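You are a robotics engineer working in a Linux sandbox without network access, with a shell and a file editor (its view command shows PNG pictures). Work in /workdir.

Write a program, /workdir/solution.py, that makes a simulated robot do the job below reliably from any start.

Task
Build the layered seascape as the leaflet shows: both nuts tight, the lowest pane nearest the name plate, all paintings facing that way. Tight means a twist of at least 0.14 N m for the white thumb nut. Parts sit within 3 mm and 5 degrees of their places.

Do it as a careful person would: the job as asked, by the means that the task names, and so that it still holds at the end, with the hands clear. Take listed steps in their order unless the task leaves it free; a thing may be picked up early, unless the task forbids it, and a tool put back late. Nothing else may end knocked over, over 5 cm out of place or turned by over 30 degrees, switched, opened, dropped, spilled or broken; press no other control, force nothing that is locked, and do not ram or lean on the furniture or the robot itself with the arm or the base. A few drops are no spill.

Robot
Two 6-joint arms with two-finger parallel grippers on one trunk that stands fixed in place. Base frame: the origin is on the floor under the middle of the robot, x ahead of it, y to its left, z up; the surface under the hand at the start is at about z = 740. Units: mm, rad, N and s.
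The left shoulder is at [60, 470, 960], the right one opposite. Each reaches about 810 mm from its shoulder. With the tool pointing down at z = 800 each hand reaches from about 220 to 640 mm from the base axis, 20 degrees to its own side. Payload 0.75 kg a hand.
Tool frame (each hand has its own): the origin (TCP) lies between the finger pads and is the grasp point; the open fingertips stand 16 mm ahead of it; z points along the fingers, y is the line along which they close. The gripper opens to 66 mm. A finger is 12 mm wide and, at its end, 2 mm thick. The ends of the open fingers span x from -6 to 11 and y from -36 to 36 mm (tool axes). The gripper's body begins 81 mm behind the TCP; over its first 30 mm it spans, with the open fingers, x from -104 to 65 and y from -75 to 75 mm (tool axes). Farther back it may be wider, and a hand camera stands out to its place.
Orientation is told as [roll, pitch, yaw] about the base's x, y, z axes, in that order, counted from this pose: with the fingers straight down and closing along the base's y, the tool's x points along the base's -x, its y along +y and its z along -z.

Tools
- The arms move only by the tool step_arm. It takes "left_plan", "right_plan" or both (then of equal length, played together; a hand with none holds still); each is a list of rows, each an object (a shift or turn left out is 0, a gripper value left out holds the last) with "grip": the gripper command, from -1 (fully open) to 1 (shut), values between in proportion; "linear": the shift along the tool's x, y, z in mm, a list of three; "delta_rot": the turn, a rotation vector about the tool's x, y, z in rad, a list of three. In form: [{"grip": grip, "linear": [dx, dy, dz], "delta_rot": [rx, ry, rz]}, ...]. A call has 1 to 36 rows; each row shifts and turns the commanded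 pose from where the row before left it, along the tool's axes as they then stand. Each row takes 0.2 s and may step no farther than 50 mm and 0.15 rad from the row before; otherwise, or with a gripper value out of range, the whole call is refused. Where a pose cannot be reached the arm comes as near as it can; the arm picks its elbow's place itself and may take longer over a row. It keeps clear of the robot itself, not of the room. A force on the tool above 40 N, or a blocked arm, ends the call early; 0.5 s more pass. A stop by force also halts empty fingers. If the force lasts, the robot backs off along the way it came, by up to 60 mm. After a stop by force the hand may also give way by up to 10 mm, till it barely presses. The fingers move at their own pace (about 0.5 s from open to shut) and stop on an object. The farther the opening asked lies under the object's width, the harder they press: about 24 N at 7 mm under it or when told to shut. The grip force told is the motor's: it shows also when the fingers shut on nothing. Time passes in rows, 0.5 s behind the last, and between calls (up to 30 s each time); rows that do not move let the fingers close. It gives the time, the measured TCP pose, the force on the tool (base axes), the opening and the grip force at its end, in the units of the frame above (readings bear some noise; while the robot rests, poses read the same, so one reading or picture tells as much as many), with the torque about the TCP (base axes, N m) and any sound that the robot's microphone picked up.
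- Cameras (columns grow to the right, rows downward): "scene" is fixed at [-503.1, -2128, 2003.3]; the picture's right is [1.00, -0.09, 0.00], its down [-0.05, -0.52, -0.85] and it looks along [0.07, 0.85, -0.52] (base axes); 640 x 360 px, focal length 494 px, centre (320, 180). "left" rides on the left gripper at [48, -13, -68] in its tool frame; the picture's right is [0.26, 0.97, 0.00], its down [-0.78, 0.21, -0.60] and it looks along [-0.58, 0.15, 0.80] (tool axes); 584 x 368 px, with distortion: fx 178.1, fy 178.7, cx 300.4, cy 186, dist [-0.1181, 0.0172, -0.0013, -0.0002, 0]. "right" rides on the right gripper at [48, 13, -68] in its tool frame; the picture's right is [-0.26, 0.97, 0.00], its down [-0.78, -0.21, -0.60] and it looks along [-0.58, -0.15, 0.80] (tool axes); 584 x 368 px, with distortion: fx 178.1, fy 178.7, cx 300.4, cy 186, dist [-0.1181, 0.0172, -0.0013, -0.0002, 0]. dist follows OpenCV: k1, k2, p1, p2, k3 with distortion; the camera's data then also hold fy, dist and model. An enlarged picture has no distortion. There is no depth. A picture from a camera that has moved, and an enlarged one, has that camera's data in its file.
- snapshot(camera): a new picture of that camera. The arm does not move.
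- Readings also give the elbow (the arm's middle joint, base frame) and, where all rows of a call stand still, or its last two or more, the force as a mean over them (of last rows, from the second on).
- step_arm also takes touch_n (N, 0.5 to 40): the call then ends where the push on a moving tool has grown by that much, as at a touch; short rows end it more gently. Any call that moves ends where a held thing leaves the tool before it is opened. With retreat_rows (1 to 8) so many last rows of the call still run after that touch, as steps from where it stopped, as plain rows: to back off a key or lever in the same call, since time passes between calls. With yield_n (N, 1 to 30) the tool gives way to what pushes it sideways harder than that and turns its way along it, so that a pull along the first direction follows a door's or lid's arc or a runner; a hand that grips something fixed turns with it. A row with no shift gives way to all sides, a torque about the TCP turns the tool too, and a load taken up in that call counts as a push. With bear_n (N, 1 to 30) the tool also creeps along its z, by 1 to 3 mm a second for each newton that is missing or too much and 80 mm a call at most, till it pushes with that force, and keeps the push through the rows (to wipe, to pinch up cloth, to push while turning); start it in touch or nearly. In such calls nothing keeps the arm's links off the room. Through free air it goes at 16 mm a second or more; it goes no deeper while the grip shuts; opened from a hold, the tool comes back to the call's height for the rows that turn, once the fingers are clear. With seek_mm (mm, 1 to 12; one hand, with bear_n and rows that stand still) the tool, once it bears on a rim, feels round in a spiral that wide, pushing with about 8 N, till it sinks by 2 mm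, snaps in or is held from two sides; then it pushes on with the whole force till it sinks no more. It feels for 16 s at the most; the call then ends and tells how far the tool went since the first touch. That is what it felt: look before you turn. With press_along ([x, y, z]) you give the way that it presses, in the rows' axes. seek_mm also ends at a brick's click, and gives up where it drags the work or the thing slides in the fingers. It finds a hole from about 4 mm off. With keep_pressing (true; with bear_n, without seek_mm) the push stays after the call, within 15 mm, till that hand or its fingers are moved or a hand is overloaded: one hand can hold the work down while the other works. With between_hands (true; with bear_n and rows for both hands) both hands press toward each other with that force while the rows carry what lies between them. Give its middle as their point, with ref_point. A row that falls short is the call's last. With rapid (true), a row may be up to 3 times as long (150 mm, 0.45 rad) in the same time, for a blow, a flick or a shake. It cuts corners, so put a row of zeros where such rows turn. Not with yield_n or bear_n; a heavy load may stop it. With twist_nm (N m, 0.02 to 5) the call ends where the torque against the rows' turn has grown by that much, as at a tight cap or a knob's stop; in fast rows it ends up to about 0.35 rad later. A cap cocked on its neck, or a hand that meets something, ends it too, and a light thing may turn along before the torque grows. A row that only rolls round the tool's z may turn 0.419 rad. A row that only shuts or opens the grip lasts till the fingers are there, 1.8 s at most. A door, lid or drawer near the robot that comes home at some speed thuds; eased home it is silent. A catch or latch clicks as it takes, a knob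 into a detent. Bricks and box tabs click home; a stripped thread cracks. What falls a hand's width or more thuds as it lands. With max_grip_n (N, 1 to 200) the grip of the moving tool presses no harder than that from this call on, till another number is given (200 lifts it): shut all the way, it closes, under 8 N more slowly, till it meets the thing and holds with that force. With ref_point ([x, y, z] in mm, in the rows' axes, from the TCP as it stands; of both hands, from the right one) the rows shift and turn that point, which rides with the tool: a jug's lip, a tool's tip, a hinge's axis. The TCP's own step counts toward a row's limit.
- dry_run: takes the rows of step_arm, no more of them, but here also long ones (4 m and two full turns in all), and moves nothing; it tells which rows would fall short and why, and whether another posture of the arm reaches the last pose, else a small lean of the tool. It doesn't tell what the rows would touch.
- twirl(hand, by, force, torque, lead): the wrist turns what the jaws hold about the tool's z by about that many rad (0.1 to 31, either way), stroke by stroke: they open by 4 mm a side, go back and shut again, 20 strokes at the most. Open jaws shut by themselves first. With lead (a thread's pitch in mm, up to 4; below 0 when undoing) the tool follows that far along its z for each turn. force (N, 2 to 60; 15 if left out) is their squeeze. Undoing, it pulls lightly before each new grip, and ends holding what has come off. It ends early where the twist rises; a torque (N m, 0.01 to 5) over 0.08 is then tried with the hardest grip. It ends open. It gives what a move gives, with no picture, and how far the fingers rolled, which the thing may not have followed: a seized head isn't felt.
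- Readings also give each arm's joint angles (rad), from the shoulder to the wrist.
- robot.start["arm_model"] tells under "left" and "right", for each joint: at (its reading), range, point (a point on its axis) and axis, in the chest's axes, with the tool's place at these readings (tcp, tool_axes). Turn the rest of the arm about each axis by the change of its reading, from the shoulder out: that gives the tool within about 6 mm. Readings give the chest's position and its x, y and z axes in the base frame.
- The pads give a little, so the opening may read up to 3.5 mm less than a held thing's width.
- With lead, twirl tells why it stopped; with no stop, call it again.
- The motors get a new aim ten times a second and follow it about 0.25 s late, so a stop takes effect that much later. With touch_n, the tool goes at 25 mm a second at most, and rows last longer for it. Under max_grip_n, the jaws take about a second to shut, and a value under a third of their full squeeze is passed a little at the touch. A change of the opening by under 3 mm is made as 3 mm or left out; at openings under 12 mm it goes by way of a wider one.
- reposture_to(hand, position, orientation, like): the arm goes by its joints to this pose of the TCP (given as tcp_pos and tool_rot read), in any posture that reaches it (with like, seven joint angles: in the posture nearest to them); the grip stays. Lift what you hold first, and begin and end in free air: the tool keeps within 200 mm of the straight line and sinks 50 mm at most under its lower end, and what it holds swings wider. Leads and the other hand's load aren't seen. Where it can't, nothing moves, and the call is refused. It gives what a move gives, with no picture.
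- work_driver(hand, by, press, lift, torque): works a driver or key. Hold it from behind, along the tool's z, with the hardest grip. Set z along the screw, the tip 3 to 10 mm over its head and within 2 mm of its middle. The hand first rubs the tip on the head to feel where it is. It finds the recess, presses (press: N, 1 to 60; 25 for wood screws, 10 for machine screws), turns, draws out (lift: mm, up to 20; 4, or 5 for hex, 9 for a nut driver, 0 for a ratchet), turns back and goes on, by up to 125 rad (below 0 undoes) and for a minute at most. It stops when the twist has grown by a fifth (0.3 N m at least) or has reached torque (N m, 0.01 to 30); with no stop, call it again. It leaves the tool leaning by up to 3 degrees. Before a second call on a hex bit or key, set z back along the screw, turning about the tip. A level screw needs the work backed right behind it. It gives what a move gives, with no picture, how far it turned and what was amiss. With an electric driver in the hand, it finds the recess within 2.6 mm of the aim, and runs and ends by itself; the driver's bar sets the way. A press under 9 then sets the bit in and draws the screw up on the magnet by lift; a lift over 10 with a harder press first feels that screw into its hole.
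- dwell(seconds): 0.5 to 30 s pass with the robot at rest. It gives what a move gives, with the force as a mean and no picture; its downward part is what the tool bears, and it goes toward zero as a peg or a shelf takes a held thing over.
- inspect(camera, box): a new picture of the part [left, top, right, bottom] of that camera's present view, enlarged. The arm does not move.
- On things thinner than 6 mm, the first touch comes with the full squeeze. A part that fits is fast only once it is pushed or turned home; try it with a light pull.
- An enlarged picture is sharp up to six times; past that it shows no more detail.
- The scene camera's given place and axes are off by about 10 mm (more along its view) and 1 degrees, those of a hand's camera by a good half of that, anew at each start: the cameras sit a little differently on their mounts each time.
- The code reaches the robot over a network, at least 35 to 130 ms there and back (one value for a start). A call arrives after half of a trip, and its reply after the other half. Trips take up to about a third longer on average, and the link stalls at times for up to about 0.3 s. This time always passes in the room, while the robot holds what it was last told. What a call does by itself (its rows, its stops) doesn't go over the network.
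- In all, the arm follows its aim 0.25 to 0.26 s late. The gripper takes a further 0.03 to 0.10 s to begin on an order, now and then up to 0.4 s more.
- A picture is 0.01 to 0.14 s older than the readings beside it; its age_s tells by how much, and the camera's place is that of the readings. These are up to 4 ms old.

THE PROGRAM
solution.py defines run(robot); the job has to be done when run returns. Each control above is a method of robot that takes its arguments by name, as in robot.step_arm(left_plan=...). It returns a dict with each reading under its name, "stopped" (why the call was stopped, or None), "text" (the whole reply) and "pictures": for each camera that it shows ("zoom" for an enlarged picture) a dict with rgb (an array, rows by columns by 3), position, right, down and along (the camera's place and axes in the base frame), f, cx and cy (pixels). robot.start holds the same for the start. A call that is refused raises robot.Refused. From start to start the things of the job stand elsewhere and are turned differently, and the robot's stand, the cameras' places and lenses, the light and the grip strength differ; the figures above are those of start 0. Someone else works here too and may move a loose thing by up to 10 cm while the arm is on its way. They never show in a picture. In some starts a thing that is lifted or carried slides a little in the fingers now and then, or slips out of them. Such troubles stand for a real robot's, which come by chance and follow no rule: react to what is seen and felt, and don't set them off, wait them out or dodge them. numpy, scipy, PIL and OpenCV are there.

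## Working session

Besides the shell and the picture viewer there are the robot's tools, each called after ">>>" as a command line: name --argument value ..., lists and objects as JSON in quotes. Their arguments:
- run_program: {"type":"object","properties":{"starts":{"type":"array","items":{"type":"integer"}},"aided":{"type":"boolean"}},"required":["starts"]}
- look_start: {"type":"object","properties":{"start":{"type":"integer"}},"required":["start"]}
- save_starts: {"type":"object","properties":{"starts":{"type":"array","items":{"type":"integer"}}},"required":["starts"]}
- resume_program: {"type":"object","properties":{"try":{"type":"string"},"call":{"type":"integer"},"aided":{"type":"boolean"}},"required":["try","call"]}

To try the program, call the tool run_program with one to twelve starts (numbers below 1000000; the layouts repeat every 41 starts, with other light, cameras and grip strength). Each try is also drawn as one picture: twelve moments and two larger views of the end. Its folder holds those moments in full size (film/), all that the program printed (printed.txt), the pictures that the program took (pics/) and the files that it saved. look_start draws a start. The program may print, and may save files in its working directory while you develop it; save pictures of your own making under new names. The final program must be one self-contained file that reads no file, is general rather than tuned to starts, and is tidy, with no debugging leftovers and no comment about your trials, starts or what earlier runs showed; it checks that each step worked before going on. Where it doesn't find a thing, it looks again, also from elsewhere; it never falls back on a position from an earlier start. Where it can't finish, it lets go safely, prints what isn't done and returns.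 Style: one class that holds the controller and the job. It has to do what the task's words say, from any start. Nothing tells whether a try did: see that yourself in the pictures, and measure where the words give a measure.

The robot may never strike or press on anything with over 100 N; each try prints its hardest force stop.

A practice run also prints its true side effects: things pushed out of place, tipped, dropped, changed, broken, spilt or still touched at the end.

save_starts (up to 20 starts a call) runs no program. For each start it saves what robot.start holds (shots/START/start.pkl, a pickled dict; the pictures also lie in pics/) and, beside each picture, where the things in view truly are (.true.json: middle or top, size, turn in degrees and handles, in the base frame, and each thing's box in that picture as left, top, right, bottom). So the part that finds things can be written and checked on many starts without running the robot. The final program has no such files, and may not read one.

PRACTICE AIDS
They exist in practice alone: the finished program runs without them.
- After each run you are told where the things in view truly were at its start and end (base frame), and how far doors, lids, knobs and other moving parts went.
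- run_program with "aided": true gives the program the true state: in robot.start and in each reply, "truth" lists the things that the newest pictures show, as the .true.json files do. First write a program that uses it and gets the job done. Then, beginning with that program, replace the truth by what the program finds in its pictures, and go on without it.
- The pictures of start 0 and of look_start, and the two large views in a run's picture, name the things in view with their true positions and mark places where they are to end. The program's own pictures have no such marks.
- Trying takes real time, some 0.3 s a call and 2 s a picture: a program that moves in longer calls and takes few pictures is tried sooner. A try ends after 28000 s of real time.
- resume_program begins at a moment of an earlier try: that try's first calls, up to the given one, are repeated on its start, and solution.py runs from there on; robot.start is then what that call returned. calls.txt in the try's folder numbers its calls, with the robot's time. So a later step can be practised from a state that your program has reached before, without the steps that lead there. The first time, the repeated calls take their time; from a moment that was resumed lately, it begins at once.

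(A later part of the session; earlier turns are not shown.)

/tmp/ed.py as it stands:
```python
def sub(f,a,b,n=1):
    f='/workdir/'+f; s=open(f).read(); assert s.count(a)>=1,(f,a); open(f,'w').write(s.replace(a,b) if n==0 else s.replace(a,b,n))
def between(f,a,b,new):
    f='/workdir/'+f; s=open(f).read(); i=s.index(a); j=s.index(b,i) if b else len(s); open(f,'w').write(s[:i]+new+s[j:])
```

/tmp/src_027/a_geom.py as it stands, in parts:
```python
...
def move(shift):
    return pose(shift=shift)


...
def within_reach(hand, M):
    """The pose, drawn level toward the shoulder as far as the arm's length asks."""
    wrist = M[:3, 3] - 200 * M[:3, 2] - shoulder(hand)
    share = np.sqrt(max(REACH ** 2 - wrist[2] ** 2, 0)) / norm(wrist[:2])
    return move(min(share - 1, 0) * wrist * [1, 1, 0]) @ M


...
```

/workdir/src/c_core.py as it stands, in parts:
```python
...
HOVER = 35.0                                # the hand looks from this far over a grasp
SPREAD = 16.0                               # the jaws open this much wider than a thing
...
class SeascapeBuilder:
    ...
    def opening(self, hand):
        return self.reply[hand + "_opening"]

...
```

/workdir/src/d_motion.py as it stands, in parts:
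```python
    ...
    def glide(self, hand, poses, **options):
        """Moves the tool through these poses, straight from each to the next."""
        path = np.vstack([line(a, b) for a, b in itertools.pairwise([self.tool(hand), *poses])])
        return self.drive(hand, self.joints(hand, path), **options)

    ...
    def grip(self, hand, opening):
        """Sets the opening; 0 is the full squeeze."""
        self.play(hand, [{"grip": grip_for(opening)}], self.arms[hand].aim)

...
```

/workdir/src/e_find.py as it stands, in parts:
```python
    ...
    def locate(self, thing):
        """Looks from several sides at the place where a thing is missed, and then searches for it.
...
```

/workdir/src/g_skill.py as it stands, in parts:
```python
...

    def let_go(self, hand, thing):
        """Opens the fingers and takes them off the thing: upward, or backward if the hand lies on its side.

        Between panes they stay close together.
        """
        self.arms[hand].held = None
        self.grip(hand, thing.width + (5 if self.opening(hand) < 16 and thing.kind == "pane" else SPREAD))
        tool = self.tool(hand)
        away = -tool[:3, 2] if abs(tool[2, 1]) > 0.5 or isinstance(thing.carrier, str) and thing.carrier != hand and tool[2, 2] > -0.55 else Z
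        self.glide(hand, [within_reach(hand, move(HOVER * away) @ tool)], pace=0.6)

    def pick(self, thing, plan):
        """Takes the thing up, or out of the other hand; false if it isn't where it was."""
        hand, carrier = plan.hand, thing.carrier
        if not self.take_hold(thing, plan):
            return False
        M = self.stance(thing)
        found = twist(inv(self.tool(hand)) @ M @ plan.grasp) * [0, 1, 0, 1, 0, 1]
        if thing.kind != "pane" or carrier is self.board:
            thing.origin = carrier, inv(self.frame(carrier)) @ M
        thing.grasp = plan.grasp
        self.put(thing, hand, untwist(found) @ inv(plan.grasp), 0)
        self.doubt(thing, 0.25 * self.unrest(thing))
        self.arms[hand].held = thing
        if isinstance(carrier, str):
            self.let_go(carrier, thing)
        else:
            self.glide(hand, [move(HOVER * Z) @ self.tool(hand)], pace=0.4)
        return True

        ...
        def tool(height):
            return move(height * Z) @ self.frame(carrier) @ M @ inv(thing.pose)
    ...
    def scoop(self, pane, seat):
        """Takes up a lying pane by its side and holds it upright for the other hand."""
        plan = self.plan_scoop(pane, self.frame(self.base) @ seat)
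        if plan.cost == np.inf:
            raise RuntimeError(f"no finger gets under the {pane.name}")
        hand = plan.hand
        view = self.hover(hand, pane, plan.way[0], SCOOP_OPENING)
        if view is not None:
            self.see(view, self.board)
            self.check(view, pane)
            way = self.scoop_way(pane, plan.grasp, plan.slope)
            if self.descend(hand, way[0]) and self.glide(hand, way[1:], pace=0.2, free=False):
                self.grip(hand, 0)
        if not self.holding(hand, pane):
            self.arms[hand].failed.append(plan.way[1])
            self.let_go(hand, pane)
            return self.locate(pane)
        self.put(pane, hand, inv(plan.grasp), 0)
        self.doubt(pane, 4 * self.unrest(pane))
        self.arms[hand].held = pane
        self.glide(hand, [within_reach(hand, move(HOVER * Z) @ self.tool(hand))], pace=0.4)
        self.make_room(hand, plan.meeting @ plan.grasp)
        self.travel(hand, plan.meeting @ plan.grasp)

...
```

```bash
cd /workdir; cat src/e_find.py src/f_plan.py src/z_run.py
```

```text
    # ------------------------------------------------------------ finding things

    def top_view(self, views, height):
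        """Log colours of the plane at this height as seen from above, and where they are known."""
        points = np.dstack([GRID, np.full(GRID.shape[:2], height)])
        layers, weights = [], []
        for view in views:
            camera, lens = self.camera(view), self.lens(view)
            local = carry(inv(camera), points)
            coarse = local[1::3, 1::3]
            shown = in_sight(view, coarse.reshape(-1, 3), lens, self.blockers(view, None))
            shown = cv2.resize(shown.reshape(coarse.shape[:2]).astype(np.uint8), GRID.shape[1::-1])
            feather = np.clip(cv2.distanceTransform(shown, cv2.DIST_L2, 3) / 6 - 0.3, 0, 1)
            steep = (camera[2, 3] - height) / norm(local, axis=2)
            weights.append(feather * steep ** 8 * (steep > 0.4))
            layers.append(np.log(sample(view.image, project(view, local, lens)) + 10))
        layers, weights = np.array(layers), np.array(weights)[..., None]
        total = weights.sum(0) + 1e-9
        rough = (layers * weights).sum(0) / total
        for layer, weight in zip(layers, weights[..., 0]):
            if (weight > 0.05).any():
                layer -= np.median((layer - rough)[weight > 0.05], axis=0)
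        return (layers * weights).sum(0) / total, total[..., 0] > 1e-4

    def match(self, thing, views, poses, shift, yaw, tilt=0.003):
        """Takes the thing to lie about at whichever of these poses the pictures bear out best, if any."""
        former, best = thing.pose, (0, None)
        for M in poses:
            thing.pose, fits = M, []
            for view in views:
                fit = self.sight(view, thing.shape, lambda _: M, self.blockers(view, thing), resting(M, shift, yaw, tilt))
                if self.telling(view, thing, fit):
                    fits.append((fit.size, fit.share, self.camera(view) @ fit.pose))
            merit = sum(size * (share - 0.6) for size, share, _ in fits)
            if merit > best[0] and sum(size * (share - thing.least_share - 0.1) for size, share, _ in fits) > 0:
                found = max(fits, key=lambda fit: fit[0])[2]
                best = merit, found if tilt > 0.01 else slid(M, found)
        if best[1] is None:
            thing.pose = former
            return False
        self.put(thing, None, best[1], resting(best[1], 1.5 * shift, yaw, tilt))
        return any([self.see(view, thing) for view in views])

    def survey(self):
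        """Pictures of the whole table from high up, in postures that also tell the arms' errors."""
        views = []
        for hand in SIDE:
            self.withdraw(hand)
        for hand, side in SIDE.items():
            if self.arms[hand].held is None:
                for x, y, z, yaw, ahead, out in SURVEY:
                    lean = radians([out * side, -ahead, 0])
                    self.travel(hand, pose(lean, (x, y * side, z)) @ spin(Z, radians(yaw * side)) @ DOWN, grip=-1)
                    views.append(self.photograph(hand))
                self.see_fingers(*views[-len(SURVEY):])
                self.withdraw(hand)
        return views

    def find_base(self, views):
        """Finds the base, but for a half turn."""
        spots = []
        for view in views:
            logs, known = self.top_view([view], FLOOR + DECK)
            spots += [(*spot, view) for spot in patches(np.clip(warmth(logs), 0, 1), known, (165, 165), 22,
                                                        radians(np.arange(0, 90, 15)), 1)]
        spots.sort(key=lambda spot: -spot[0])
        for _, x, y, yaw, view in spots:
            if self.match(self.base, [view], flat(x, y, yaw + np.arange(4) * pi / 2), 8, 0.12):
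                if sum(bool(self.see(spot[-1], self.base)) for spot in spots if spot[-1] is not view) >= 2:
                    return True
        self.base.pose = None
        return False

    def find_name_plate(self):
        """Turns the base's frame so that the name plate is toward its -x."""
        y, z = np.meshgrid(np.linspace(-1, 1, 15), np.linspace(5, 11, 4))
        patch = np.stack([np.full(y.size, -92), y.ravel(), z.ravel()], 1)
        for turn in sorted((0, pi), key=lambda turn: -np.cos(yaw_of(self.base.pose) + turn)) * 2:
            face = self.base.pose @ spin(Z, turn)
            view = self.view_from(carry(face, (-92, 0, 12)), 170, face[:3, 0] - Z)
            if view is None or not self.see(view, self.base, resting(self.base.pose, 2, 0.01)):
                continue
            tones = []
            for points in (patch * [1, 26, 1], patch * [1, 25, 1] + 62 * np.outer(np.sign(y), Y)):
                local = carry(inv(self.camera(view)) @ self.base.pose @ spin(Z, turn), points)
                local = local[in_sight(view, local, self.lens(view), self.blockers(view, None))]
                if len(local) > 15:
                    colours = sample(view.image, project(view, local, self.lens(view))[None])
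                    tones.append(np.median(warmth(np.log(colours + 10))))
            if len(tones) == 2 and tones[1] > 0.25 and not 0.45 < tones[0] / tones[1] < 0.7:
                half = spin(Z, turn + pi * (tones[0] > 0.6 * tones[1]))
                self.base.pose = self.base.pose @ half
                self.cov[self.base.block] = adjoint(half) @ self.cov[self.base.block]
                self.cov[:, self.base.block] = self.cov[:, self.base.block] @ adjoint(half).T
                return
        raise RuntimeError("the name plate can't be seen")

    def find_board(self, views):
        logs, known = self.top_view(views, FLOOR + 4)
        M = find_board(warmth(logs), known)
        self.put(self.board, None, M, resting(M, 4, 0.015))
        self.put(self.leaflet, self.board, LEAFLET_ON_BOARD, 0)
        for pane, (x, y) in zip(self.panes, HOLDERS):
            pane.origin = self.board, flat(x, y, -pi / 2, 0)
            self.put(pane, *pane.origin, IN_HOLDER + LEANING)
        return sum(bool(self.see(view, self.board)) for view in views) >= 3

    def spots(self, thing, views):
        """Where the pictures show something like this thing, on the table or else on the base: x, y, yaw, height."""
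        points = np.dstack([GRID, 0 * GRID[..., 0]])
        local = carry(inv(self.frame(self.board)), points)
        on_table = (local[..., 0] > -305) & (abs(local[..., 1]) < np.where(local[..., 0] < 50, 480, 405))
        on_base = (abs(carry(inv(self.base.pose), points)[..., :2]) < 115).all(2)
        size = np.ptp(thing.shape.corners, axis=0)[:2] - 4
        yaws = radians([0, 45] if thing.kind == "nut" else np.arange(0, 180, 6))
        twins = [self.frame(other)[:2, 3] for other in self.things
                 if other is not thing and other.name == thing.name and self.known(other)]
        for height, area, least, count in ((0, on_table, 0.05, 5), (DECK, on_base, 0.2, 2),
                                           (DECK + RAIL_HEIGHT, on_base, 0.2, 2)):
            logs, known = self.top_view(views, FLOOR + height + 12)
            known = cv2.erode((known & area).astype(np.uint8), np.ones((5, 5))) > 0
            for contrast, x, y, yaw in patches(thing.feature(logs), known, size, 3 + size[1] / 3.5, yaws, count):
                if contrast > least and all(norm(twin - (x, y)) > 20 for twin in twins):
                    yield x, y, yaw, FLOOR + height

    def examine(self, thing, x, y, yaw, height, tilt):
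        """Looks at a spot from near by; true if the thing lies there, in any way.

        A second match about the place found settles which side is up, and which notch or lamp is which.
        """
        length = np.ptp(thing.shape.corners, axis=0).max()
        spot = np.array([x, y, height])
        view = self.view_from(spot + 12 * Z, 170 + length / 4, points=spot + box(-1, 1, -1, 1, 0, 0) * (35 + length / 4))
        heights = {height} if height > FLOOR else set(np.minimum(self.ground(spot + box(-6, 6, -6, 6, 0, 0)), FLOOR))
        for shift, turn, slides in ((5, 0.12, (0,)), (2.5, 0.04, (0, PITCH, -PITCH) if length > 100 else (0,))):
            poses = []
            for roll, height, slide in itertools.product(range(4), heights, slides):
                turns = (0, pi) if thing.kind != "nut" else np.arange(12) * pi / 6 if roll == 1 else (0,)
                poses += [flat(x, y, yaw + more, height) @ move(slide * X) @ lying(thing.shape, roll) for more in turns]
            if view is None or not self.match(thing, [view], move(60 * tilt * Z) @ poses, shift, turn, tilt):
                return False
            (x, y, _), yaw = carry(thing.pose, thing.shape.middle), yaw_of(thing.pose)
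        return True

    def find_pane(self, pane, views, last):
        """Finds a pane that stands or lies in any way, near where it was last.

        Its main colour is fitted first; the edges then tell which way round it is.
        """
        def cover(poses):
            total = -np.maximum(TABLE - carry(poses, shape.corners)[..., 2].min(1), 0) / 50
            for view, image in zip(views, images):
                M = inv(self.camera(view)) @ poses
                ray = carry(M, shape.middle)
                inside, outside = (sample(image, project(view, carry(M, points), self.lens(view))).mean(1)
                                   for points in (shape.painted, shape.border))
                total += abs((ray * M[:, :3, 1]).sum(1)) / norm(ray, axis=1) * np.maximum(inside - 0.7 * outside - 0.3, -0.1)
            return total

        shape, rng, images = pane.shape, np.random.default_rng(0), []
        centre = move(shape.painted.mean(0))
        for view in views:
            felt = carry(inv(self.camera(view)) @ self.frame(self.board), cloud(box(-260, 260, -370, 370, 0, 0), 20))
            images.append(likeness(view, shape, project(view, felt[in_sight(view, felt, self.lens(view), [])], self.lens(view))))
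        x, y, yaw = rng.normal([*last[:2, 3], yaw_of(last)], [65, 65, 0.5], (4000, 3)).T
        poses = flat(x, y, yaw, FLOOR + rng.exponential(25, 4000)) @ spin(X, rng.uniform(-1.8, 1.8, 4000)) @ inv(centre)
        for size in np.geomspace(12, 1, 16):
            best = poses[np.argsort(-cover(poses))[:40]]
            steps = untwist(rng.normal(0, size * np.repeat([0.015, 0.7], 3), (20, 40, 6)))
            poses = np.vstack([best, *(best @ centre @ steps @ inv(centre))])
        ways_round = best[0] @ centre @ pose(pi * np.eye(4)[:, 1:]) @ inv(centre)
        return self.match(pane, views, [last, *ways_round], 4, 0.06, 0.06)

    def search(self, thing, views):
        """Finds a thing that lies on the table: in these pictures, or else in new ones of all the table."""
        last = self.frame(thing) if self.known(thing) else None
        for tilt in (0.003, 0.003, 0.12):
            thing.pose = None
            if thing is self.base:
                if self.find_base(views):
                    return self.find_name_plate()
            elif thing.kind == "pane":
                if self.find_pane(thing, views, last):
                    return
            elif views and any(self.examine(thing, *spot, tilt) for spot in self.spots(thing, views)):
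                return
            views = self.survey()
        raise RuntimeError(f"the {thing.name} can't be found")

    def locate(self, thing):
        """Looks from several sides at the place where a thing is missed, and then searches for it.

        A loose pane is easily mistaken for its neighbours, so it is always searched for.
        """
        last = self.frame(thing)
        top = np.r_[carry(last, thing.shape.middle)[:2], carry(last, thing.shape.cloud)[:, 2].max()]
        views = []
        ways, distance = np.array([X, Y, -Y, -X]) - 2.5 * Z, 250
        if thing.kind == "pane":
            ways, distance = carry(spin(Z, yaw_of(last)), np.array([Y, -Y, Y + X, Y - X]) - 1.5 * Z), 190
        for way in ways:
            view = self.view_from(top, distance, way)
            if view is None:
                continue
            views.append(view)
            if thing.carrier is not None:
                if self.check(view, thing.carrier) and self.see(view, thing, ASKEW + self.unrest(thing)):
                    return
            elif thing.kind == "pane":
                self.see(view, self.board)
            elif self.check(view, thing) or self.match(thing, views, [last], 6, 0.08):
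                return
        self.search(thing, views)

    # ------------------------------------------------------------ planning

    def effort(self, hand, M):
        """How awkward a pose is for the arm; infinite where it can't be reached."""
        q, length = backward(hand, M) - self.state[self.arms[hand].block[ZEROS]], stretch(hand, M)
        spare = np.minimum(q - JOINT_LOW, JOINT_HIGH - q).min(-1)
        cost = (np.maximum(length - 560, 0) / 20) ** 2 + (np.maximum(0.3 - spare, 0) / 0.17) ** 2
        for tool in self.arms[hand].failed:
            cost = cost + 5 * np.exp(-(((M - tool) / [0.4, 0.4, 0.4, 50]) ** 2).sum((-2, -1)))
        return np.where((length < REACH + 4) & (spare > 0) & (M[..., 0, 3] > 215), cost, np.inf)

    def efforts(self, hand, thing, poses):
        """How awkward each grasp of the thing is at each of these poses."""
        upward = (poses[:, None, 2:3] @ thing.grasps)[:, :, 0]
        steep, level = (0.5, 0.3) if thing.kind == "nut" else (0.3, 1)
        usable = np.nonzero((upward[..., 2] < -steep) & (abs(upward[..., 1]) < level))
        tools, pinch = poses[usable[0]] @ thing.grasps[usable[1]], carry(thing.grasps, PINCH)
        costs = np.full(upward.shape[:2], np.inf)
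        costs[usable] = (np.maximum(self.effort(hand, tools), self.effort(hand, move(HOVER * Z) @ tools))
                         + (np.arccos(np.minimum(-tools[:, 2, 2], 1)) / 0.8) ** 2
                         + 20 * abs(tools[:, 2, 1]) - 0.5 * tools[:, 2, 0])
        return costs + (norm(pinch[:, :2], axis=1) / 30) ** 2 + (pinch[:, 2] - pinch[:, 2].min()) / 3

    def stance(self, thing):
        """The thing's pose, not below the ground. A pane that leans in its slot counts as upright."""
        M = self.frame(thing)
        if thing.kind == "pane" and isinstance(thing.carrier, Record):
            return M @ move(6 * Z) @ spin(X, -np.arctan2(M[2, 1], M[2, 2])) @ move(-6 * Z)
        if thing.kind == "pane":
            corners = carry(M, thing.shape.corners)
            return move((np.minimum(self.ground(corners), FLOOR) - corners[:, 2]).max(initial=0) * Z) @ M
        return M

    def hindrance(self, thing, tool, points):
        """The cost of what stands round a grasp, and the opening for it: where room is short, the fingers open less."""
        tools, best = move(np.outer([0, 15, HOVER], Z)) @ tool, (np.inf, None)
        for spread in (2 * SPREAD,) * (thing.kind == "pane") + (SPREAD, SPREAD / 2):
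            cost = cramp(self.clearance(tools, thing.width + spread, points).min())
            if cost < best[0]:
                best = cost, thing.width + spread
            if cost == 0:
                break
        return best

    def plan(self, thing, goals=None, extra=0, skip=()):
        """The best hand, grasp, opening and goal to take the thing, and in one go to one of these poses, if any."""
        start = self.stance(thing)
        costs = {hand: self.efforts(hand, thing, start[None]) + extra
                 + (0 if goals is None else self.efforts(hand, thing, goals)) for hand in SIDE if hand != thing.carrier}
        here = self.around(OTHER[thing.carrier]) if isinstance(thing.carrier, str) else self.obstacles(*skip)
        there, best = self.obstacles(thing, *skip), Record(cost=np.inf)
        for least, hand, number in sorted((least, hand, number) for hand in costs
                                          for number, least in enumerate(costs[hand].min(0))):
            if least >= best.cost:
                break
            grasp = thing.grasps[number]
            hindrance, opening = self.hindrance(thing, start @ grasp, here)
            cost = costs[hand][:, number] + hindrance
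            for goal in np.argsort(cost)[:40]:
                if cost[goal] < best.cost and goals is not None:
                    tools = move(np.outer([10, 25, 45], Z)) @ goals[goal] @ grasp
                    cost[goal] += cramp(self.clearance(tools, thing.width + SPREAD, there).min())
                if cost[goal] < best.cost:
                    best = Record(hand=hand, grasp=grasp, opening=opening, goal=goal, cost=cost[goal])
        return best

    def onward(self, thing, poses, goals, extra=0, hands=SIDE):
        """For each pose, the least effort of taking the thing from there to one of the goals."""
        return np.min([(self.efforts(hand, thing, poses) + (self.efforts(hand, thing, goals) + extra).min(0)).min(1)
                       for hand in hands], axis=0)

    def free_places(self, thing, avoid):
        """Poses on the felt where the thing can stand or a fallen nut can lie, and how much room it has at each."""
        def spread(rests, step):
            x, y = (a.ravel() for a in np.meshgrid(np.arange(-250, 50, step), np.arange(-340, 341, step)))
            return (flat(x, y, 0, 0)[:, None] @ rests.reshape(-1, 4, 4)).reshape(-1, 4, 4)
        local = spread(spin(Z, np.arange(0, 2 * pi, pi / 2 if thing.kind == "nut" else pi / 6)), 40)
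        if thing.kind == "nut" and self.frame(thing)[2, 2] < 0.5:
            sides = lying(thing.shape, 1) @ spin(Z, np.arange(3) * pi / 3)
            local = np.vstack([local, spread(spin(Z, np.arange(8) * pi / 4)[:, None] @ sides, 68),
                               spread(spin(Z, np.arange(4) * pi / 2) @ lying(thing.shape, 2), 68)])
        local = local[(abs(carry(local, thing.shape.corners)[..., :2]) < [268, 372]).all((1, 2))]
        poses = self.frame(self.board) @ local
        outline = carry(poses, np.unique(cloud(thing.shape.corners, 12) * [1, 1, 0], axis=0))[..., :2]
        room = KDTree(np.vstack([self.obstacles(thing), avoid])[:, :2]).query(outline)[0].min(1)
        return poses[room > 20], room[room > 20]

    def relay(self, thing, goals, extra, avoid):
        """A plan that takes the thing to a free place, from where it is easily taken on to one of the goals."""
        poses, room = self.free_places(thing, avoid)
        far = 150 - 120 * poses[:, 2, 2] + norm((poses - goals[0])[:, :2, 3], axis=1) / 20
        extra = np.minimum(extra, 100)
        later = np.minimum(self.onward(thing, poses, goals, extra), far) + (30 / room) ** 2
        for _ in range(10):
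            plan = self.plan(thing, poses, later[:, None])
            if plan.cost == np.inf:
                break
            plan.place = poses[plan.goal]
            rest, thing.pose = thing.pose, plan.place
            hindered = min(self.plan(thing, goals, extra).cost, far[plan.goal]) - later[plan.goal]
            thing.pose = rest
            if hindered < 1.5:
                break
            later[norm((poses - plan.place)[:, :3, 3], axis=1) < 1] += hindered
        return plan

    def scoop_way(self, pane, grasp, slope):
        """Tool poses that slip the lower finger under a lying pane's side and raise that, till the jaws can shut.

        The pane turns about its other side; the closing finger brings it the last bit of the way to this slope.
        """
        M = self.stance(pane)
        side = 60 * np.sign(grasp[0, 3]) * X
        rise = max(slope - np.arcsin(M[2, :3] @ side / 60), 0)
        angles = np.r_[np.linspace(0, max(rise - 0.19, 0), 5), rise] * np.sign(side[0] * M[2, 1])
        raised = M @ move(-side) @ spin(Z, angles) @ move(side)
        edge = np.vstack([carry(M, 1.4 * side), carry(raised[:-1], side)])
        return move(edge - edge[-1]) @ raised[-1] @ grasp

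    def plan_scoop(self, pane, seat):
        """The best hand, grasp and slope to take up a lying pane, and where to offer it to the other hand."""
        x, y, z, yaw, tilt = (a.ravel() for a in np.meshgrid((330, 380), (-50, 0, 50), (930, 980),
                                                             radians((-120, -90, -60, 60, 90, 120)), (-0.5, 0, 0.5)))
        meetings, options = flat(x, y, yaw, z) @ spin(Y, tilt), []
        for hand in SIDE:
            taking = self.onward(pane, meetings, seat[None], hands=[OTHER[hand]])
            for grasp in side_grasps(pane.shape.corners[:, 2].max()):
                later = taking + self.effort(hand, meetings @ grasp) + np.maximum(1000 - (meetings @ grasp @ move(-200 * Z))[:, 2, 3], 0) / 50
                off_centre = abs(carry(grasp, PINCH) - pane.shape.middle) @ (0.5, 0, 0.03)
                for slope in radians((38, 48, 58)) if later.min() < np.inf else ():
                    way = self.scoop_way(pane, grasp, slope)
                    cost = self.effort(hand, way).max() + later.min() + off_centre + 3 * slope
                    options.append(Record(cost=cost, hand=hand, grasp=grasp, slope=slope, way=way, meeting=meetings[later.argmin()]))
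        points, best = self.obstacles(pane), Record(cost=np.inf)
        for option in sorted(options, key=lambda option: option.cost):
            if option.cost < best.cost:
                gap = self.clearance(np.vstack([move([HOVER * Z]) @ option.way[0], option.way]), SCOOP_OPENING, points).min()
                option.cost += cramp(gap) if gap > 2.5 else np.inf
                best = min(best, option, key=lambda option: option.cost)
        return best

    def way_home(self):
        """The base's poses from now till the hands reach its studs and slots from above."""
        def places(front, side):
            x, y = (a.ravel() for a in np.meshgrid(np.arange(front, -65, 15), np.arange(-side, side + 1, 15)))
            poses = np.vstack([way[-1:], self.frame(self.board) @ flat(x, y, 0, 0)])
            return poses, norm((poses - way[-1])[:, :2, 3], axis=1) / 100 + 1.5 * (np.arange(len(poses)) > 0)

        def spinning(thing, at):
            return np.min([(self.efforts(hand, thing, at) + upright_only(thing)).min(1) for hand in SIDE], axis=0)

        way = [self.base.pose]
        if abs(wrap(yaw_of(way[0]) - yaw_of(self.frame(self.board)))) > 0.35:
            poses, cost = places(-150, 60)
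            way.append(poses[1 + np.argmin((cost + spinning(self.base, poses))[1:])])
        poses, cost = places(-178, 75)
        for nut, side in zip(self.nuts, (1, -1)):
            cost += 2 * np.minimum(spinning(nut, poses @ nut_seats(side)[0]), 60)
        for number, pane in enumerate(self.panes):
            if pane.carrier is not self.base:
                cost += 0.5 * np.minimum(self.onward(pane, poses @ pane_seat(number), self.frame(pane)[None]), 60)
        return way + [poses[np.argmin(cost)]]


def run(robot):
    SeascapeBuilder(robot).build()
```

```bash
cd /workdir; cat dev/k1.py dev/j1.py dev/hooks.py dev/rec.py mk.sh dev/off.py
```

```text
def dump(B,p):
    plan=B.plan(p)
    if not B.pick(p,plan): return
    h=plan.hand; k=B.panes.index(p)//2
    B.travel(h,flat(330+70*k,carry(B.frame(B.board),[-200,500*SIDE[h],0])[1],0,850+p.shape.corners[:,2].max()-50)@DOWN)
    B.arms[h].held=None; B.grip(h,40); p.pose=None; p.carrier=None
def drop(B,p,rng,r):
    "lets the pane fall on its way to the base"
    plan=B.plan(p,B.frame(B.base)@move(-100*X)@pane_seat(3)[None])
    if not (plan.cost<np.inf and B.pick(p,plan)): return None
    h=plan.hand; here=B.tool(h); far=rng.choice([0,0,10,40,90]); way=(B.frame(B.base)@move(-100*X)-here)[:3,3]*[1,1,0]
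    there=move(way/norm(way)*far+[rng.choice([-1,1])*rng.uniform(3,9),0,far/3])@here
    B.arms[h].held=None; B.glide(h,[within_reach(h,there)],pace=0.5); B.grip(h,21); r.say('DROPPED',p.name,far); return h
def run(robot):
    r=Rec(robot); seed=int(abs(r.start['left_tcp_pos'][0]*10+r.start['right_tcp_pos'][1]*1000)); rng=np.random.default_rng(seed)
    import os; level=int(os.getcwd().split('start')[-1])%4 if 'start' in os.getcwd() else seed%4; data=[]
    try:
        B=traced(r); r.limit=900; B.find_all(); B.mark('found')
        for p in B.panes if level<2 else ():
            M=B.frame(p); w=B.view_from(carry(M,p.shape.middle),150,X-0.9*Z)
            if w is None: continue
            B.see(w,B.board); v=B.photograph(w.hand,carry(M,box(-62,62,-12,12,0,p.shape.corners[:,2].max()))); B.see(v,B.board)
            data.append(('front',p.name,inv(B.camera(v))@B.frame(p),B.lens(v),v))
        for p in B.panes[:2*level]:
            try: dump(B,p)
            except LookupError: r.say('slipped')
        for p in B.panes[2*level:2*level+2]:
            h=drop(B,p,rng,r)
            if h is None: continue
            last=B.frame(p); B.release(h,p,None,flat(*last[:2,3],yaw_of(last))); p.pose=None; V=[]
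            for way in (X,Y,-Y,-X):
                v=B.view_from(np.r_[last[:2,3],FLOOR+20],250,way-2.5*Z)
                if v is not None: B.see(v,B.board); V.append(v)
            B.mark('drop_'+p.name.split()[0]); T=[t for t in r.log[-1][2].get('truth') or [] if t['name']==p.name]
            data.append(('drop',p.name,last,T,V))
    except (Exception,KeyboardInterrupt): traceback.print_exc(limit=-2); r.say(traceback.format_exc())
    finally:
        for d in data:
            for v in (d[-1] if d[0]=='drop' else [d[-1]]): v.image=v.image.astype(np.uint8); v.__dict__.pop('ov',None)
        pickle.dump(data,open('data.pkl','wb')); r.save()
STEPS=[('found',lambda B:B.find_all()),('bar',lambda B:B.mount(B.bar,BAR_SEATS)),('rails',lambda B:B.fit_rails()),('near',lambda B:B.bring_base_near()),('nuts',lambda B:B.fit_nuts())]+[
  (n,lambda B,k=k:B.mount(B.panes[k],pane_seat(k)[None])) for k,n in enumerate(PANES)]+[('true',lambda B:B.true_up())]
def run(robot):
    import json,os
    r=Rec(robot); cfg=json.load(open('/workdir/cfg.json')); names=[n for n,_ in STEPS]; first=0
    try:
        if cfg.get('from'):
            r.start={**r.start,'pictures':pickle.load(open('/workdir/shots/0/start.pkl','rb'))['pictures']}
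        B=traced(r)
        if cfg.get('from'):
            restore(B,f"/workdir/runs/{cfg['try']}/ck_{cfg['from']}.pkl"); first=names.index(cfg['from'])+1
        r.limit=r.start['t']+STEPLIMIT
        for n,f in STEPS[first:names.index(cfg.get('to','sunset'))+1]: f(B); B.mark(n)
        for h in SIDE: B.withdraw(h)
    except (Exception,KeyboardInterrupt): traceback.print_exc(limit=-2); r.say(traceback.format_exc())
    finally: r.save()


def traced(r):
    class T(SeascapeBuilder):
        def see(s, view, thing, motion=None):
            s.fits=[]; c0=inv(s.camera(view))@s.frame(thing); out=super().see(view,thing,motion); c1=inv(s.camera(view))@s.frame(thing)
            r.say('  see',thing.name,out,' '.join(f'{f.share:.2f}/{f.size:.0f}/{f.surprise:.1f}' if f else '-' for f in s.fits),'moved',pp(inv(c0)@c1),'pose',pp(thing.pose))
            if SHOW and out is not None: s.draw(view,thing)
            return out
        def draw(s,view,thing):
            if not hasattr(view,'ov'): view.ov=cv2.resize(view.image.clip(0,255).astype(np.uint8),None,fx=2,fy=2,interpolation=cv2.INTER_CUBIC); view.n=getattr(view,'n',r.n)
            e=visible_edges(view,thing.shape,inv(s.camera(view))@s.frame(thing),s.lens(view),s.blockers(view,thing))
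            if e is not None:
                for a in (e.pixels+.5)*2-.5: cv2.circle(view.ov,tuple(int(round(v*4)) for v in a),3,(255,0,255),-1,cv2.LINE_AA,2)
            cv2.imwrite(f'ov{view.n:03d}.jpg',view.ov[...,::-1])
        def photograph(s,*a,**k):
            v=super().photograph(*a,**k); v.n=r.n; s.tell(); return v
        def tell(s):
            old=s.__dict__.setdefault('told',set())
            for t in r.log[-1][2].get('truth') or []:
                key=f"{t['name']} {t['centre']} yaw {t.get('yaw')} z {t.get('foot_top_z')} "+' '.join(f'{k}={v}' for k,v in t.items() if k not in('name','centre','yaw','foot_top_z','size','box','handles','boxes'))
                if key not in old: old.add(key); r.say('    TRUE',key[:200])
        def sight(s,*a,**k):
            f=super().sight(*a,**k); s.__dict__.setdefault('fits',[]).append(f); return f
        def glide(s,hand,poses,**k):
            out=super().glide(hand,poses,**k); r.say('  glide',hand,out,'miss',(s.tool(hand)-poses[-1])[:3,3],degrees(twist(s.tool(hand)@inv(poses[-1]))[:3]),'F',s.reply[hand+'_wrist_force'],'op',s.opening(hand),s.rel(hand)); return out
        def rel(s,hand):
            t=s.arms[hand].held
            return '' if t is None or not s.known(s.base) else 'in base '+pp(inv(s.frame(s.base))@s.frame(t))
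        def travel(s,hand,goal,grip=None):
            out=super().travel(hand,goal,grip); r.say(' travel',hand,out,goal[:3,3],'miss',(s.tool(hand)-goal)[:3,3]); return out
        def grip(s,hand,opening):
            super().grip(hand,opening); r.say('  grip',hand,opening,'->',s.opening(hand),s.reply[hand+'_grasp_force'])
        def roll(s,hand,goal,opening=None,**k):
            out=super().roll(hand,goal,opening,**k); r.say('  roll',hand,round(goal,2),opening,'at',round(float(-SIDE[hand]*s.arms[hand].q[5]),2),'twist',round(float(s.twist_felt(hand)),3),'op',s.opening(hand),s.reply[hand+'_grasp_force'],'F',s.reply[hand+'_wrist_force'],'tool',carry(inv(s.frame(s.base)),s.tool(hand)[:3,3])); return out
        def plan(s,thing,*a,**k):
            p=super().plan(thing,*a,**k); r.say('PLAN',thing.name,p.cost<1e9 and (p.hand,int(p.goal),round(float(p.cost),1),p.opening,pp(p.grasp@DOWN))); return p
        def survey(s):
            s.surveys=getattr(s,'surveys',0)+1
            if s.surveys>MAXSURVEY: raise KeyboardInterrupt('dev survey limit')
            return super().survey()
        def mark(s,name):
            r.limit=s.reply['t']+STEPLIMIT
            d={k:v for k,v in s.__dict__.items() if k not in('robot','fits')}
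            d['reply']={k:v for k,v in s.reply.items() if k!='pictures'}
            pickle.dump({k:v for k,v in _plain(d).items()},open(f'ck_{name}.pkl','wb')); r.say('MARK',name,'t',s.reply['t'])
    for name in ('pick','insert','release','locate','examine','match','find_name_plate','fetch','mount','drag','screw','review','post_watcher','set_down','home','stage','take_hold','entered','tighten','recover','search','make_way','straighten','true_up','turn_over','scoop','shove','find_pane','place','descend'):
        if hasattr(SeascapeBuilder,name):
            def wrap_(name=name,f=getattr(SeascapeBuilder,name)):
                def g(s,*a,**k):
                    r.say(name.upper(),*[getattr(x,'name',x) for x in a if isinstance(x,str) or hasattr(x,'name')]); out=f(s,*a,**k)
                    r.say(name.upper(),'->',pp(out) if isinstance(out,np.ndarray) and out.shape==(4,4) else out if isinstance(out,(bool,np.bool_,type(None))) else '..'); return out
                return g
            setattr(T,name,wrap_())
    return T(r)
SHOW=True; MAXSURVEY=2; STEPLIMIT=480
FEATS={'whiteness':whiteness,'brownness':brownness}
def _plain(d):
    import copy
    d=copy.deepcopy(d)
    for t in d['things']:
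        if hasattr(t,'feature'): t.feature=t.feature.__name__
    return d
def restore(B,path):
    d=pickle.load(open(path,'rb')); fresh=[dict(vars(t)) for t in B.things]; reply=B.reply
    B.__dict__.update(d); B.reply=reply
    for t,f in zip(B.things,fresh): t.__dict__.update({k:v for k,v in f.items() if k not in('pose','carrier') and not (t.kind=='base' and k in('shape','least_share'))})


import pickle, time, traceback
np.set_printoptions(suppress=True,linewidth=190,precision=2)
def pp(M):
    t=twist(M); return f"({t[3]:.1f},{t[4]:.1f},{t[5]:.1f}|{degrees(t[0]):.1f},{degrees(t[1]):.1f},{degrees(t[2]):.1f})"
class Rec:
    def __init__(s,r):
        s.r=r; s.start=r.start; s.Refused=r.Refused; s.log=[('start',{},s.slim(r.start))]; s.n=0; s.limit=1e9; s.f=open('log.txt','w')
    def slim(s,r): return {**r,'pictures':{c:{k:v for k,v in p.items() if k!='rgb'} for c,p in (r.get('pictures') or {}).items()}}
    def __getattr__(s,name):
        def f(**k):
            r=getattr(s.r,name)(**k); s.n+=1; s.log.append((name,k,s.slim(r)))
            if r.get('t',0)>s.limit: raise KeyboardInterrupt('dev time limit')
            if r.get('stopped'): s.say('STOPPED',name,r['stopped'])
            for l in r['text'].split('\n'):
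                if l and not l.startswith(('t:','left_','right_','chest','left joints','right joints')) and name not in('snapshot','inspect'): s.say('  TEXT',l[:200])
            return r
        return f
    def say(s,*a): print(s.n,*a,file=s.f,flush=True)
    def save(s): pickle.dump(s.log,open('log.pkl','wb'))
#!/bin/sh
cd /workdir; cat src/[a-y]_*.py dev/rec.py dev/hooks.py dev/$1.py > solution.py; python3 -c "import solution" && wc -l solution.py
# offline dry run of the job's logic: perfect arms and eyes
exec(open('/workdir/dev/env.py').read())
class Off(SeascapeBuilder):
    out=''; t=95; between=None; turned=0; worst=(99,''); audit=False
    def lag(s,hand,q,way): return 0*q
    def sync(s,hand): s.arms[hand].synced=True
    def photograph(s,hand,points=None): s.t+=.3; s.looker=hand; return Record(hand=hand)
    def see(s,view,thing,motion=None): return True
    def see_fingers(s,view): pass
    def start_thread(s,hand): return True
    def locate(s,thing):
        if thing.kind!='pane': raise RuntimeError('locate '+thing.name)
        super().locate(thing); M=s.frame(thing); c=carry(inv(M),(s.tool(s.looker)@s.arms[s.looker].wide.mount)[:3,3])-thing.shape.middle; s.out+=f' <{s.looker[0]}{degrees(np.arcsin(c[1]/norm(c))):.0f},{norm(c):.0f}>'
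    def take_hold(s,thing,plan):
        s.between=thing; s.turned=0; s.out+=f" {thing.name[:4]}:{plan.hand[0]}{plan.cost:.0f}/{degrees(np.arccos(min(1,-(s.frame(thing)@plan.grasp)[2,2]))):.0f}"; return super().take_hold(thing,plan)
    def set_down(s,hand,c,M): s.out+=f">({M[0,3]:.0f},{M[1,3]:.0f})"; super().set_down(hand,c,M)
    def screw(s,nut,seat): s.turned=5; return super().screw(nut,seat)
    def post_watcher(s,hand):
        super().post_watcher(hand); a=s.arms[OTHER[hand]]; c=(s.tool(OTHER[hand])@a.wide.mount)[:3,3]; d=carry(inv(s.base.pose),c); s.out+=f'[{d[0]:.0f},{d[1]:.0f},{d[2]:.0f}]' if os.environ.get('W') else ''
    def drag(s,goal): s.out+=f" home({goal[0,3]:.0f},{goal[1,3]:.0f})"; super().drag(goal)
    def travel(s,hand,goal,grip=None):
        s.audit=True; out=super().travel(hand,goal,grip); s.audit=False; return out
    def make_way(s,t):
        o=super().make_way(t); s.out+=' WAY'*bool(o); return o
    def match(s,*a): return True
    def fake(s,**a):
        r=dict(s.reply); r['stopped']=None; r['text']=''
        for h in SIDE:
            if h+'_plan' not in a: continue
            M=reading_pose(r,h); P=[]
            for row in a[h+'_plan']:
                M=M@pose(row.get('delta_rot',(0,0,0)),row.get('linear',(0,0,0))); s.t+=.2; P.append(M)
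                if 'grip' in row:
                    o=33*(1-row['grip']); r[h+'_opening']=max(o,s.between.width-1) if s.between is not None else o
                if not row.get('linear'): s.turned+=max(row.get('delta_rot',[0]*3)[2],0)
                q=backward(h,M)
                if stretch(h,M)>604 or (q<JOINT_LOW-.1).any() or (q>JOINT_HIGH+.1).any(): s.out+=f' !reach{stretch(h,M):.0f}{q.round(1)}' if '!reach' not in s.out[-60:] else ''
            if s.audit:
                held=s.arms[h].held; g=s.clearance(np.array(P),r[h+'_opening'],s.around(h),None if held is None else carry(held.pose,held.shape.corners)).min()
                if g<0: G=s.clearance(np.array(P),r[h+'_opening'],s.around(h),None if held is None else carry(held.pose,held.shape.corners)); s.out+=f' !gap{g:.0f}{h[0]}{"H" if held else ""}@{P[G.argmin()][:3,3].round()}{G.argmin()}/{len(G)}'
            r[h+'_tcp_pos']=M[:3,3]; r[h+'_tool_rot']=Rotation.from_matrix((M@DOWN)[:3,:3]).as_euler('xyz'); r[h+'_moment']=np.array([0,0,.25*(s.turned>40)]); s.t+=.6
        return r
def world(s):
    d=pickle.load(open(f'/workdir/shots/{s}/start.pkl','rb')); rob=Record(start=d,Refused=ZeroDivisionError); B=Off(rob); rob.step_arm=B.fake; T={}
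    for c in ('scene','left','right'):
        for t in json.load(open(f'/workdir/shots/{s}/pics/000_{c}.true.json'))['things']: T[(t['name'],tuple(t['centre']))]=t
    T=list(T.values()); get=lambda n:[t for t in T if t['name']==n]
    P=lambda t,dy=90:flat(*t['centre'][:2],radians(t['yaw']+dy),t['foot_top_z'][0])
    M=P(get('sand pane')[0])@move([200,275,0]); B.put(B.board,None,M,0); B.put(B.leaflet,B.board,LEAFLET_ON_BOARD,0)
    for p,(x,y) in zip(B.panes,HOLDERS): B.put(p,B.board,flat(x,y,-pi/2,0),0)
    B.put(B.base,None,P(get('seascape base')[0]),0); B.put(B.bar,None,P(get('light bar')[0]),0)
    for r,t in zip(B.rails,get('notched rail')): B.put(r,None,P(t,-90),0)
    for r,t in zip(B.nuts,get('white thumb nut')): B.put(r,None,P({**t,'yaw':0}),0)
    if B.nuts[1].pose is None: B.put(B.nuts[1],None,flat(*{10:(648,-262),19:(598,-303),27:(596,-297)}[s],0),0)
    if s==38: B.nuts[[n.pose[1,3]>300 for n in B.nuts].index(True)].pose=flat(386,379,pi,750.3)@spin(X,pi/2)@move(-9*Z)
    return B
def job(B):
    B.mount(B.bar,BAR_SEATS); B.fit_rails(); B.bring_base_near(); B.fit_nuts()
    for k,p in enumerate(B.panes): B.mount(p,pane_seat(k)[None])
if __name__=='__main__':
  for s in map(int,sys.argv[1:]):
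    t0=time.time(); B=world(s)
    for h in SIDE: B.withdraw(h)
    try: job(B)
    except RuntimeError as e: B.out+=' FAIL '+str(e)
    print(s,B.out,f'sim {B.t:.0f} cpu {time.time()-t0:.0f}',flush=True)
```

```bash
cd /workdir; cat > /tmp/e1.py <<'EOF'
exec(open('/tmp/ed.py').read())
between('src/g_skill.py','    def let_go(self, hand, thing):','    def pick(self, thing, plan):','''    def let_go(self, hand, thing, away=Z):
        """Opens the fingers and takes them off the thing. Between panes they stay close together."""
        self.arms[hand].held = None
        self.grip(hand, thing.width + (5 if self.opening(hand) < 16 and thing.kind == "pane" else SPREAD))
        self.glide(hand, [within_reach(hand, move(HOVER * away) @ self.tool(hand))], pace=0.6)

''')
sub('src/g_skill.py','            self.let_go(carrier, thing)\n','            self.let_go(carrier, thing, -self.tool(carrier)[:3, 2])\n')
sub('src/g_skill.py','''            self.let_go(hand, pane)
            return self.locate(pane)''','''            self.let_go(hand, pane, -self.tool(hand)[:3, 2])
            return self.locate(pane)''')
EOF
cat /tmp/ed.py; python3 /tmp/e1.py; grep -n "def let_go" -A8 src/g_skill.py; cat dev/env.py; cat src/a_geom.py
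```

```text
def sub(f,a,b,n=1):
    f='/workdir/'+f; s=open(f).read(); assert s.count(a)>=1,(f,a); open(f,'w').write(s.replace(a,b) if n==0 else s.replace(a,b,n))
def between(f,a,b,new):
    f='/workdir/'+f; s=open(f).read(); i=s.index(a); j=s.index(b,i) if b else len(s); open(f,'w').write(s[:i]+new+s[j:])
74:    def let_go(self, hand, thing, away=Z):
75-        """Opens the fingers and takes them off the thing. Between panes they stay close together."""
76-        self.arms[hand].held = None
77-        self.grip(hand, thing.width + (5 if self.opening(hand) < 16 and thing.kind == "pane" else SPREAD))
78-        self.glide(hand, [within_reach(hand, move(HOVER * away) @ self.tool(hand))], pace=0.6)
79-
80-    def pick(self, thing, plan):
81-        """Takes the thing up, or out of the other hand; false if it isn't where it was."""
82-        hand, carrier = plan.hand, thing.carrier
import glob,pickle,time,json,sys,os
exec(''.join(open(f).read() for f in sorted(glob.glob('/workdir/src/[a-y]_*.py'))))
np.set_printoptions(suppress=True,linewidth=190,precision=2)
def overlay(view,items,scale=1.5,blockers=()):
    im=cv2.resize(view.image.clip(0,255).astype(np.uint8),None,fx=scale,fy=scale,interpolation=cv2.INTER_CUBIC)
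    for it in items:
        shape,M,lens=it[:3]; e=visible_edges(view,shape,M,lens,it[3] if len(it)>3 else blockers)
        if e is None: continue
        for a in (e.pixels+.5)*scale-.5: cv2.circle(im,tuple(int(round(v*4)) for v in a),3,(255,0,255),-1,cv2.LINE_AA,2)
    return im
def sheet(ims,name='/tmp/m.png',cols=2):
    h=max(i.shape[0] for i in ims);w=max(i.shape[1] for i in ims)
    ims=[np.pad(i,((0,h-i.shape[0]),(0,w-i.shape[1]),(0,0))) for i in ims]; ims+=[ims[0]*0]*(-len(ims)%cols)
    cv2.imwrite(name,np.vstack([np.hstack(ims[i:i+cols]) for i in range(0,len(ims),cols)])[...,::-1])
def label(im,t): cv2.putText(im,str(t),(4,16),0,.5,(255,0,0),1,cv2.LINE_AA); return im
def pp(M):
    t=twist(M); return f"({t[3]:.1f},{t[4]:.1f},{t[5]:.1f}|{degrees(t[0]):.1f},{degrees(t[1]):.1f},{degrees(t[2]):.1f})"
def load(d):
    d='/workdir/runs/'+d; L=pickle.load(open(d+'/log.pkl','rb')); F=sorted(glob.glob(d+'/pics/*.png'),key=lambda f:int(f.split('/')[-1].split('_')[0]))
    for n,(name,k,r) in enumerate(L):
        for c,p in r['pictures'].items():
            f=next((f for f in F if f.endswith(c+'.png')),None)
            if f: F.remove(f); p['rgb']=cv2.imread(f)[...,::-1]
    return L
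def truths(L):
    T={}
    for n,k,r in L:
        for t in r.get('truth') or []: T[(t['name'],tuple(t['centre']))]=t
    return list(T.values())
def views_of(L):
    B=SeascapeBuilder(Record(start=L[0][2])); V=[]
    for n,(name,k,r) in enumerate(L):
        if 'left_tcp_pos' in r:
            B.reply=r
            for h,a in B.arms.items(): a.q=backward(h,reading_pose(r,h))
        for c,p in r['pictures'].items():
            if c!='scene' and k.get('camera')!='scene': v=B.view_of(k.get('camera',c),p); v.n=n; V.append(v)
    return B,V
"""Builds the layered seascape: light bar, rails, thumb nuts, then the panes.

The hand cameras fit edge models of the parts. One Kalman filter holds the
errors of both arms and the poses of all parts, so that every picture also
calibrates the arm that took it. Units are mm and rad; poses are 4 x 4
matrices, and the geometry helpers work on stacks of them.
"""
import contextlib
import functools
import itertools
from types import SimpleNamespace as Record

import cv2
import numpy as np
from numpy import degrees, pi, radians
from numpy.linalg import inv, norm
from scipy.spatial import ConvexHull, KDTree
from scipy.spatial.transform import Rotation

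X, Y, Z = np.eye(3)
SIDE = {"left": 1, "right": -1}
OTHER = {"left": "right", "right": "left"}
DOWN = np.diag([-1.0, 1, -1, 1])            # the tool at roll = pitch = yaw = 0
FLOOR = 750.0                               # top of the felt board
TABLE = 740.0


# ---------------------------------------------------------------- geometry

def pose(turn=(0, 0, 0), shift=(0, 0, 0)):
    """The pose with this rotation vector and this position."""
    turn, shift = np.broadcast_arrays(np.asarray(turn, float), np.asarray(shift, float))
    M = np.zeros(turn.shape[:-1] + (4, 4))
    M[..., :3, :3] = Rotation.from_rotvec(turn.reshape(-1, 3).copy()).as_matrix().reshape(turn.shape + (3,))
    M[..., :3, 3], M[..., 3, 3] = shift, 1
    return M


def spin(axis, angle):
    return pose(np.multiply.outer(angle, axis))


def move(shift):
    return pose(shift=shift)


def twist(M):
    """Rotation vector and position of a pose, as six numbers."""
    turn = Rotation.from_matrix(M[..., :3, :3].reshape(-1, 3, 3)).as_rotvec()
    return np.concatenate([turn.reshape(M.shape[:-2] + (3,)), M[..., :3, 3]], -1)


def untwist(t):
    return pose(t[..., :3], t[..., 3:])


def adjoint(M):
    """Turns a small twist about the frame M into one about the frame that M is given in."""
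    turn = M[:3, :3]
    return np.block([[turn, np.zeros((3, 3))], [np.cross(M[:3, 3], turn, axis=0), turn]])


def carry(M, points):
    """Points moved by a pose."""
    return np.asarray(points, float) @ np.swapaxes(M[..., :3, :3], -1, -2) + (
        M[..., None, :3, 3] if np.ndim(points) > 1 else M[..., :3, 3])


def yaw_of(M):
    return np.arctan2(M[..., 1, 0], M[..., 0, 0])


def wrap(angle):
    return (angle + pi) % (2 * pi) - pi


def flat(x, y, yaw, z=FLOOR):
    """The pose of a thing that stands upright."""
    return pose(np.multiply.outer(yaw, Z), np.stack(np.broadcast_arrays(x, y, z), -1))


def slid(M, toward):
    """The pose, shifted level and turned about the upright till it is like the other one."""
    return flat(*toward[:2, 3], yaw_of(toward @ inv(M)), M[2, 3]) @ move(-M[:3, 3]) @ M


def line(a, b, step=20):
    """Poses from just after a to b, along a straight line."""
    way = twist(inv(a) @ b)
    count = 1 + int(max(norm(way[3:]), 150 * norm(way[:3])) / step)
    return a @ untwist(np.outer(np.arange(1, count + 1) / count, way))


def reading_pose(reply, hand):
    turn = Rotation.from_euler("xyz", reply[hand + "_tool_rot"]).as_rotvec()
    return pose(turn, reply[hand + "_tcp_pos"]) @ DOWN


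# ---------------------------------------------------------------- the arms

AIM_LOW = np.array([-3.04, -1.8, 0.25, -3.04, 0.05, -3.04])
AIM_HIGH = np.array([3.04, 1.215, 3.09, 3.04, 2.19, 3.04])
JOINT_LOW = np.array([-2.0, -1.7, 0.2, -3.0, 0.3, -3.0])            # what plans keep to
JOINT_HIGH = np.array([2.6, 1.19, 2.9, 3.0, 2.16, 3.0])
JOINT_FRICTION = np.array([2.5, 8.0, 7.5, 2.6, 4.5, 3.0]) / 1000
JOINT_GIVE = np.array([0, -3.1, -1.7, -10.0, -6.0, 0]) / 1000       # rad per N m of weight
WORTH_TURNING = np.array([0.7, 2.5, 2.0, 1.5, 1.5, 1.5]) / 1000     # least move for which a joint reverses
REACH = 598.0                               # shoulder to wrist
UPPER_ARM = np.array([59.55, 0, 300])


def shoulder(hand):
    return np.array([60.0, 470 * SIDE[hand], 960])


def links(hand, q):
    """The frames of the six joints, and last that of the tool."""
    axes = (-SIDE[hand] * Z, Y, Y) + (-SIDE[hand] * Z, Y, -SIDE[hand] * Z)
    steps = (shoulder(hand), 0 * Z, UPPER_ARM, 300 * Z, 0 * Z, 0 * Z)
    frames = [np.eye(4)]
    for k, (axis, step) in enumerate(zip(axes, steps)):
        frames.append(frames[-1] @ pose(np.multiply.outer(q[..., k], axis), step))
    return frames[1:] + [frames[-1] @ move(200 * Z)], axes


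def forward(hand, q):
    return links(hand, q)[0][-1]


def stretch(hand, M):
    """Distance from the shoulder to the wrist."""
    return norm(M[..., :3, 3] - 200 * M[..., :3, 2] - shoulder(hand), axis=-1)


def backward(hand, M):
    """Joint angles for a tool pose, elbow up."""
    wrist = M[..., :3, 3] - 200 * M[..., :3, 2] - shoulder(hand)
    upper, crook = norm(UPPER_ARM), np.arctan2(UPPER_ARM[0], UPPER_ARM[2])
    bend = np.arccos(np.clip((norm(wrist, axis=-1) ** 2 - upper ** 2 - 9e4) / (600 * upper), -1, 1))
    bearing = np.arctan2(wrist[..., 1], wrist[..., 0])
    slope = (np.arctan2(norm(wrist[..., :2], axis=-1), wrist[..., 2])
             - np.arctan2(300 * np.sin(bend), upper + 300 * np.cos(bend)))
    W = spin(Y, -slope - bend) @ spin(Z, -bearing) @ M
    side = SIDE[hand]
    return np.stack([-side * bearing, slope - crook, bend + crook,
                     -side * np.arctan2(W[..., 1, 2], W[..., 0, 2]),
                     np.arccos(np.clip(W[..., 2, 2], -1, 1)),
                     -side * np.arctan2(W[..., 2, 1], -W[..., 2, 0])], -1)


def weight_torques(hand, q):
    """Torque (N m) of the arm's own weight about each joint."""
    frames, axes = links(hand, q)
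    masses = ((1, 0.8, UPPER_ARM * 0.6), (2, 0.7, 170 * Z), (5, 0.9, 90 * Z))
    total = np.zeros(np.shape(q))
    for link, mass, centre in masses:
        point = carry(frames[link], centre)
        for k in range(1, min(link, 4) + 1):
            lever = np.cross(point - frames[k][..., :3, 3], -9.8e-3 * mass * Z)
            total[..., k] += ((frames[k][..., :3, :3] @ axes[k]) * lever).sum(-1)
    return total


def within_reach(hand, M):
    """The pose, drawn level toward the shoulder as far as the arm's length asks."""
    wrist = M[:3, 3] - 200 * M[:3, 2] - shoulder(hand)
    share = np.sqrt(max(REACH ** 2 - wrist[2] ** 2, 0)) / norm(wrist[:2])
    return move(min(share - 1, 0) * wrist * [1, 1, 0]) @ M


def rows_between(hand, a, b, pace=1.0):
    """Rows of step_arm that take the aim from one set of joint angles to another."""
    poses = forward(hand, np.linspace(a, b, 9))
    steps = twist(inv(poses[:-1]) @ poses[1:])
    size = max(norm(steps[:, :3], axis=1).max() / 0.14, norm(steps[:, 3:], axis=1).max() / 46) * 8
    poses = forward(hand, np.linspace(a, b, int(size / pace) + 2))
    return [{"delta_rot": step[:3].tolist(), "linear": step[3:].tolist()}
            for step in twist(inv(poses[:-1]) @ poses[1:])]


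def grip_for(opening):
    return float(np.clip(1 - opening / 33, -1, 1))
```

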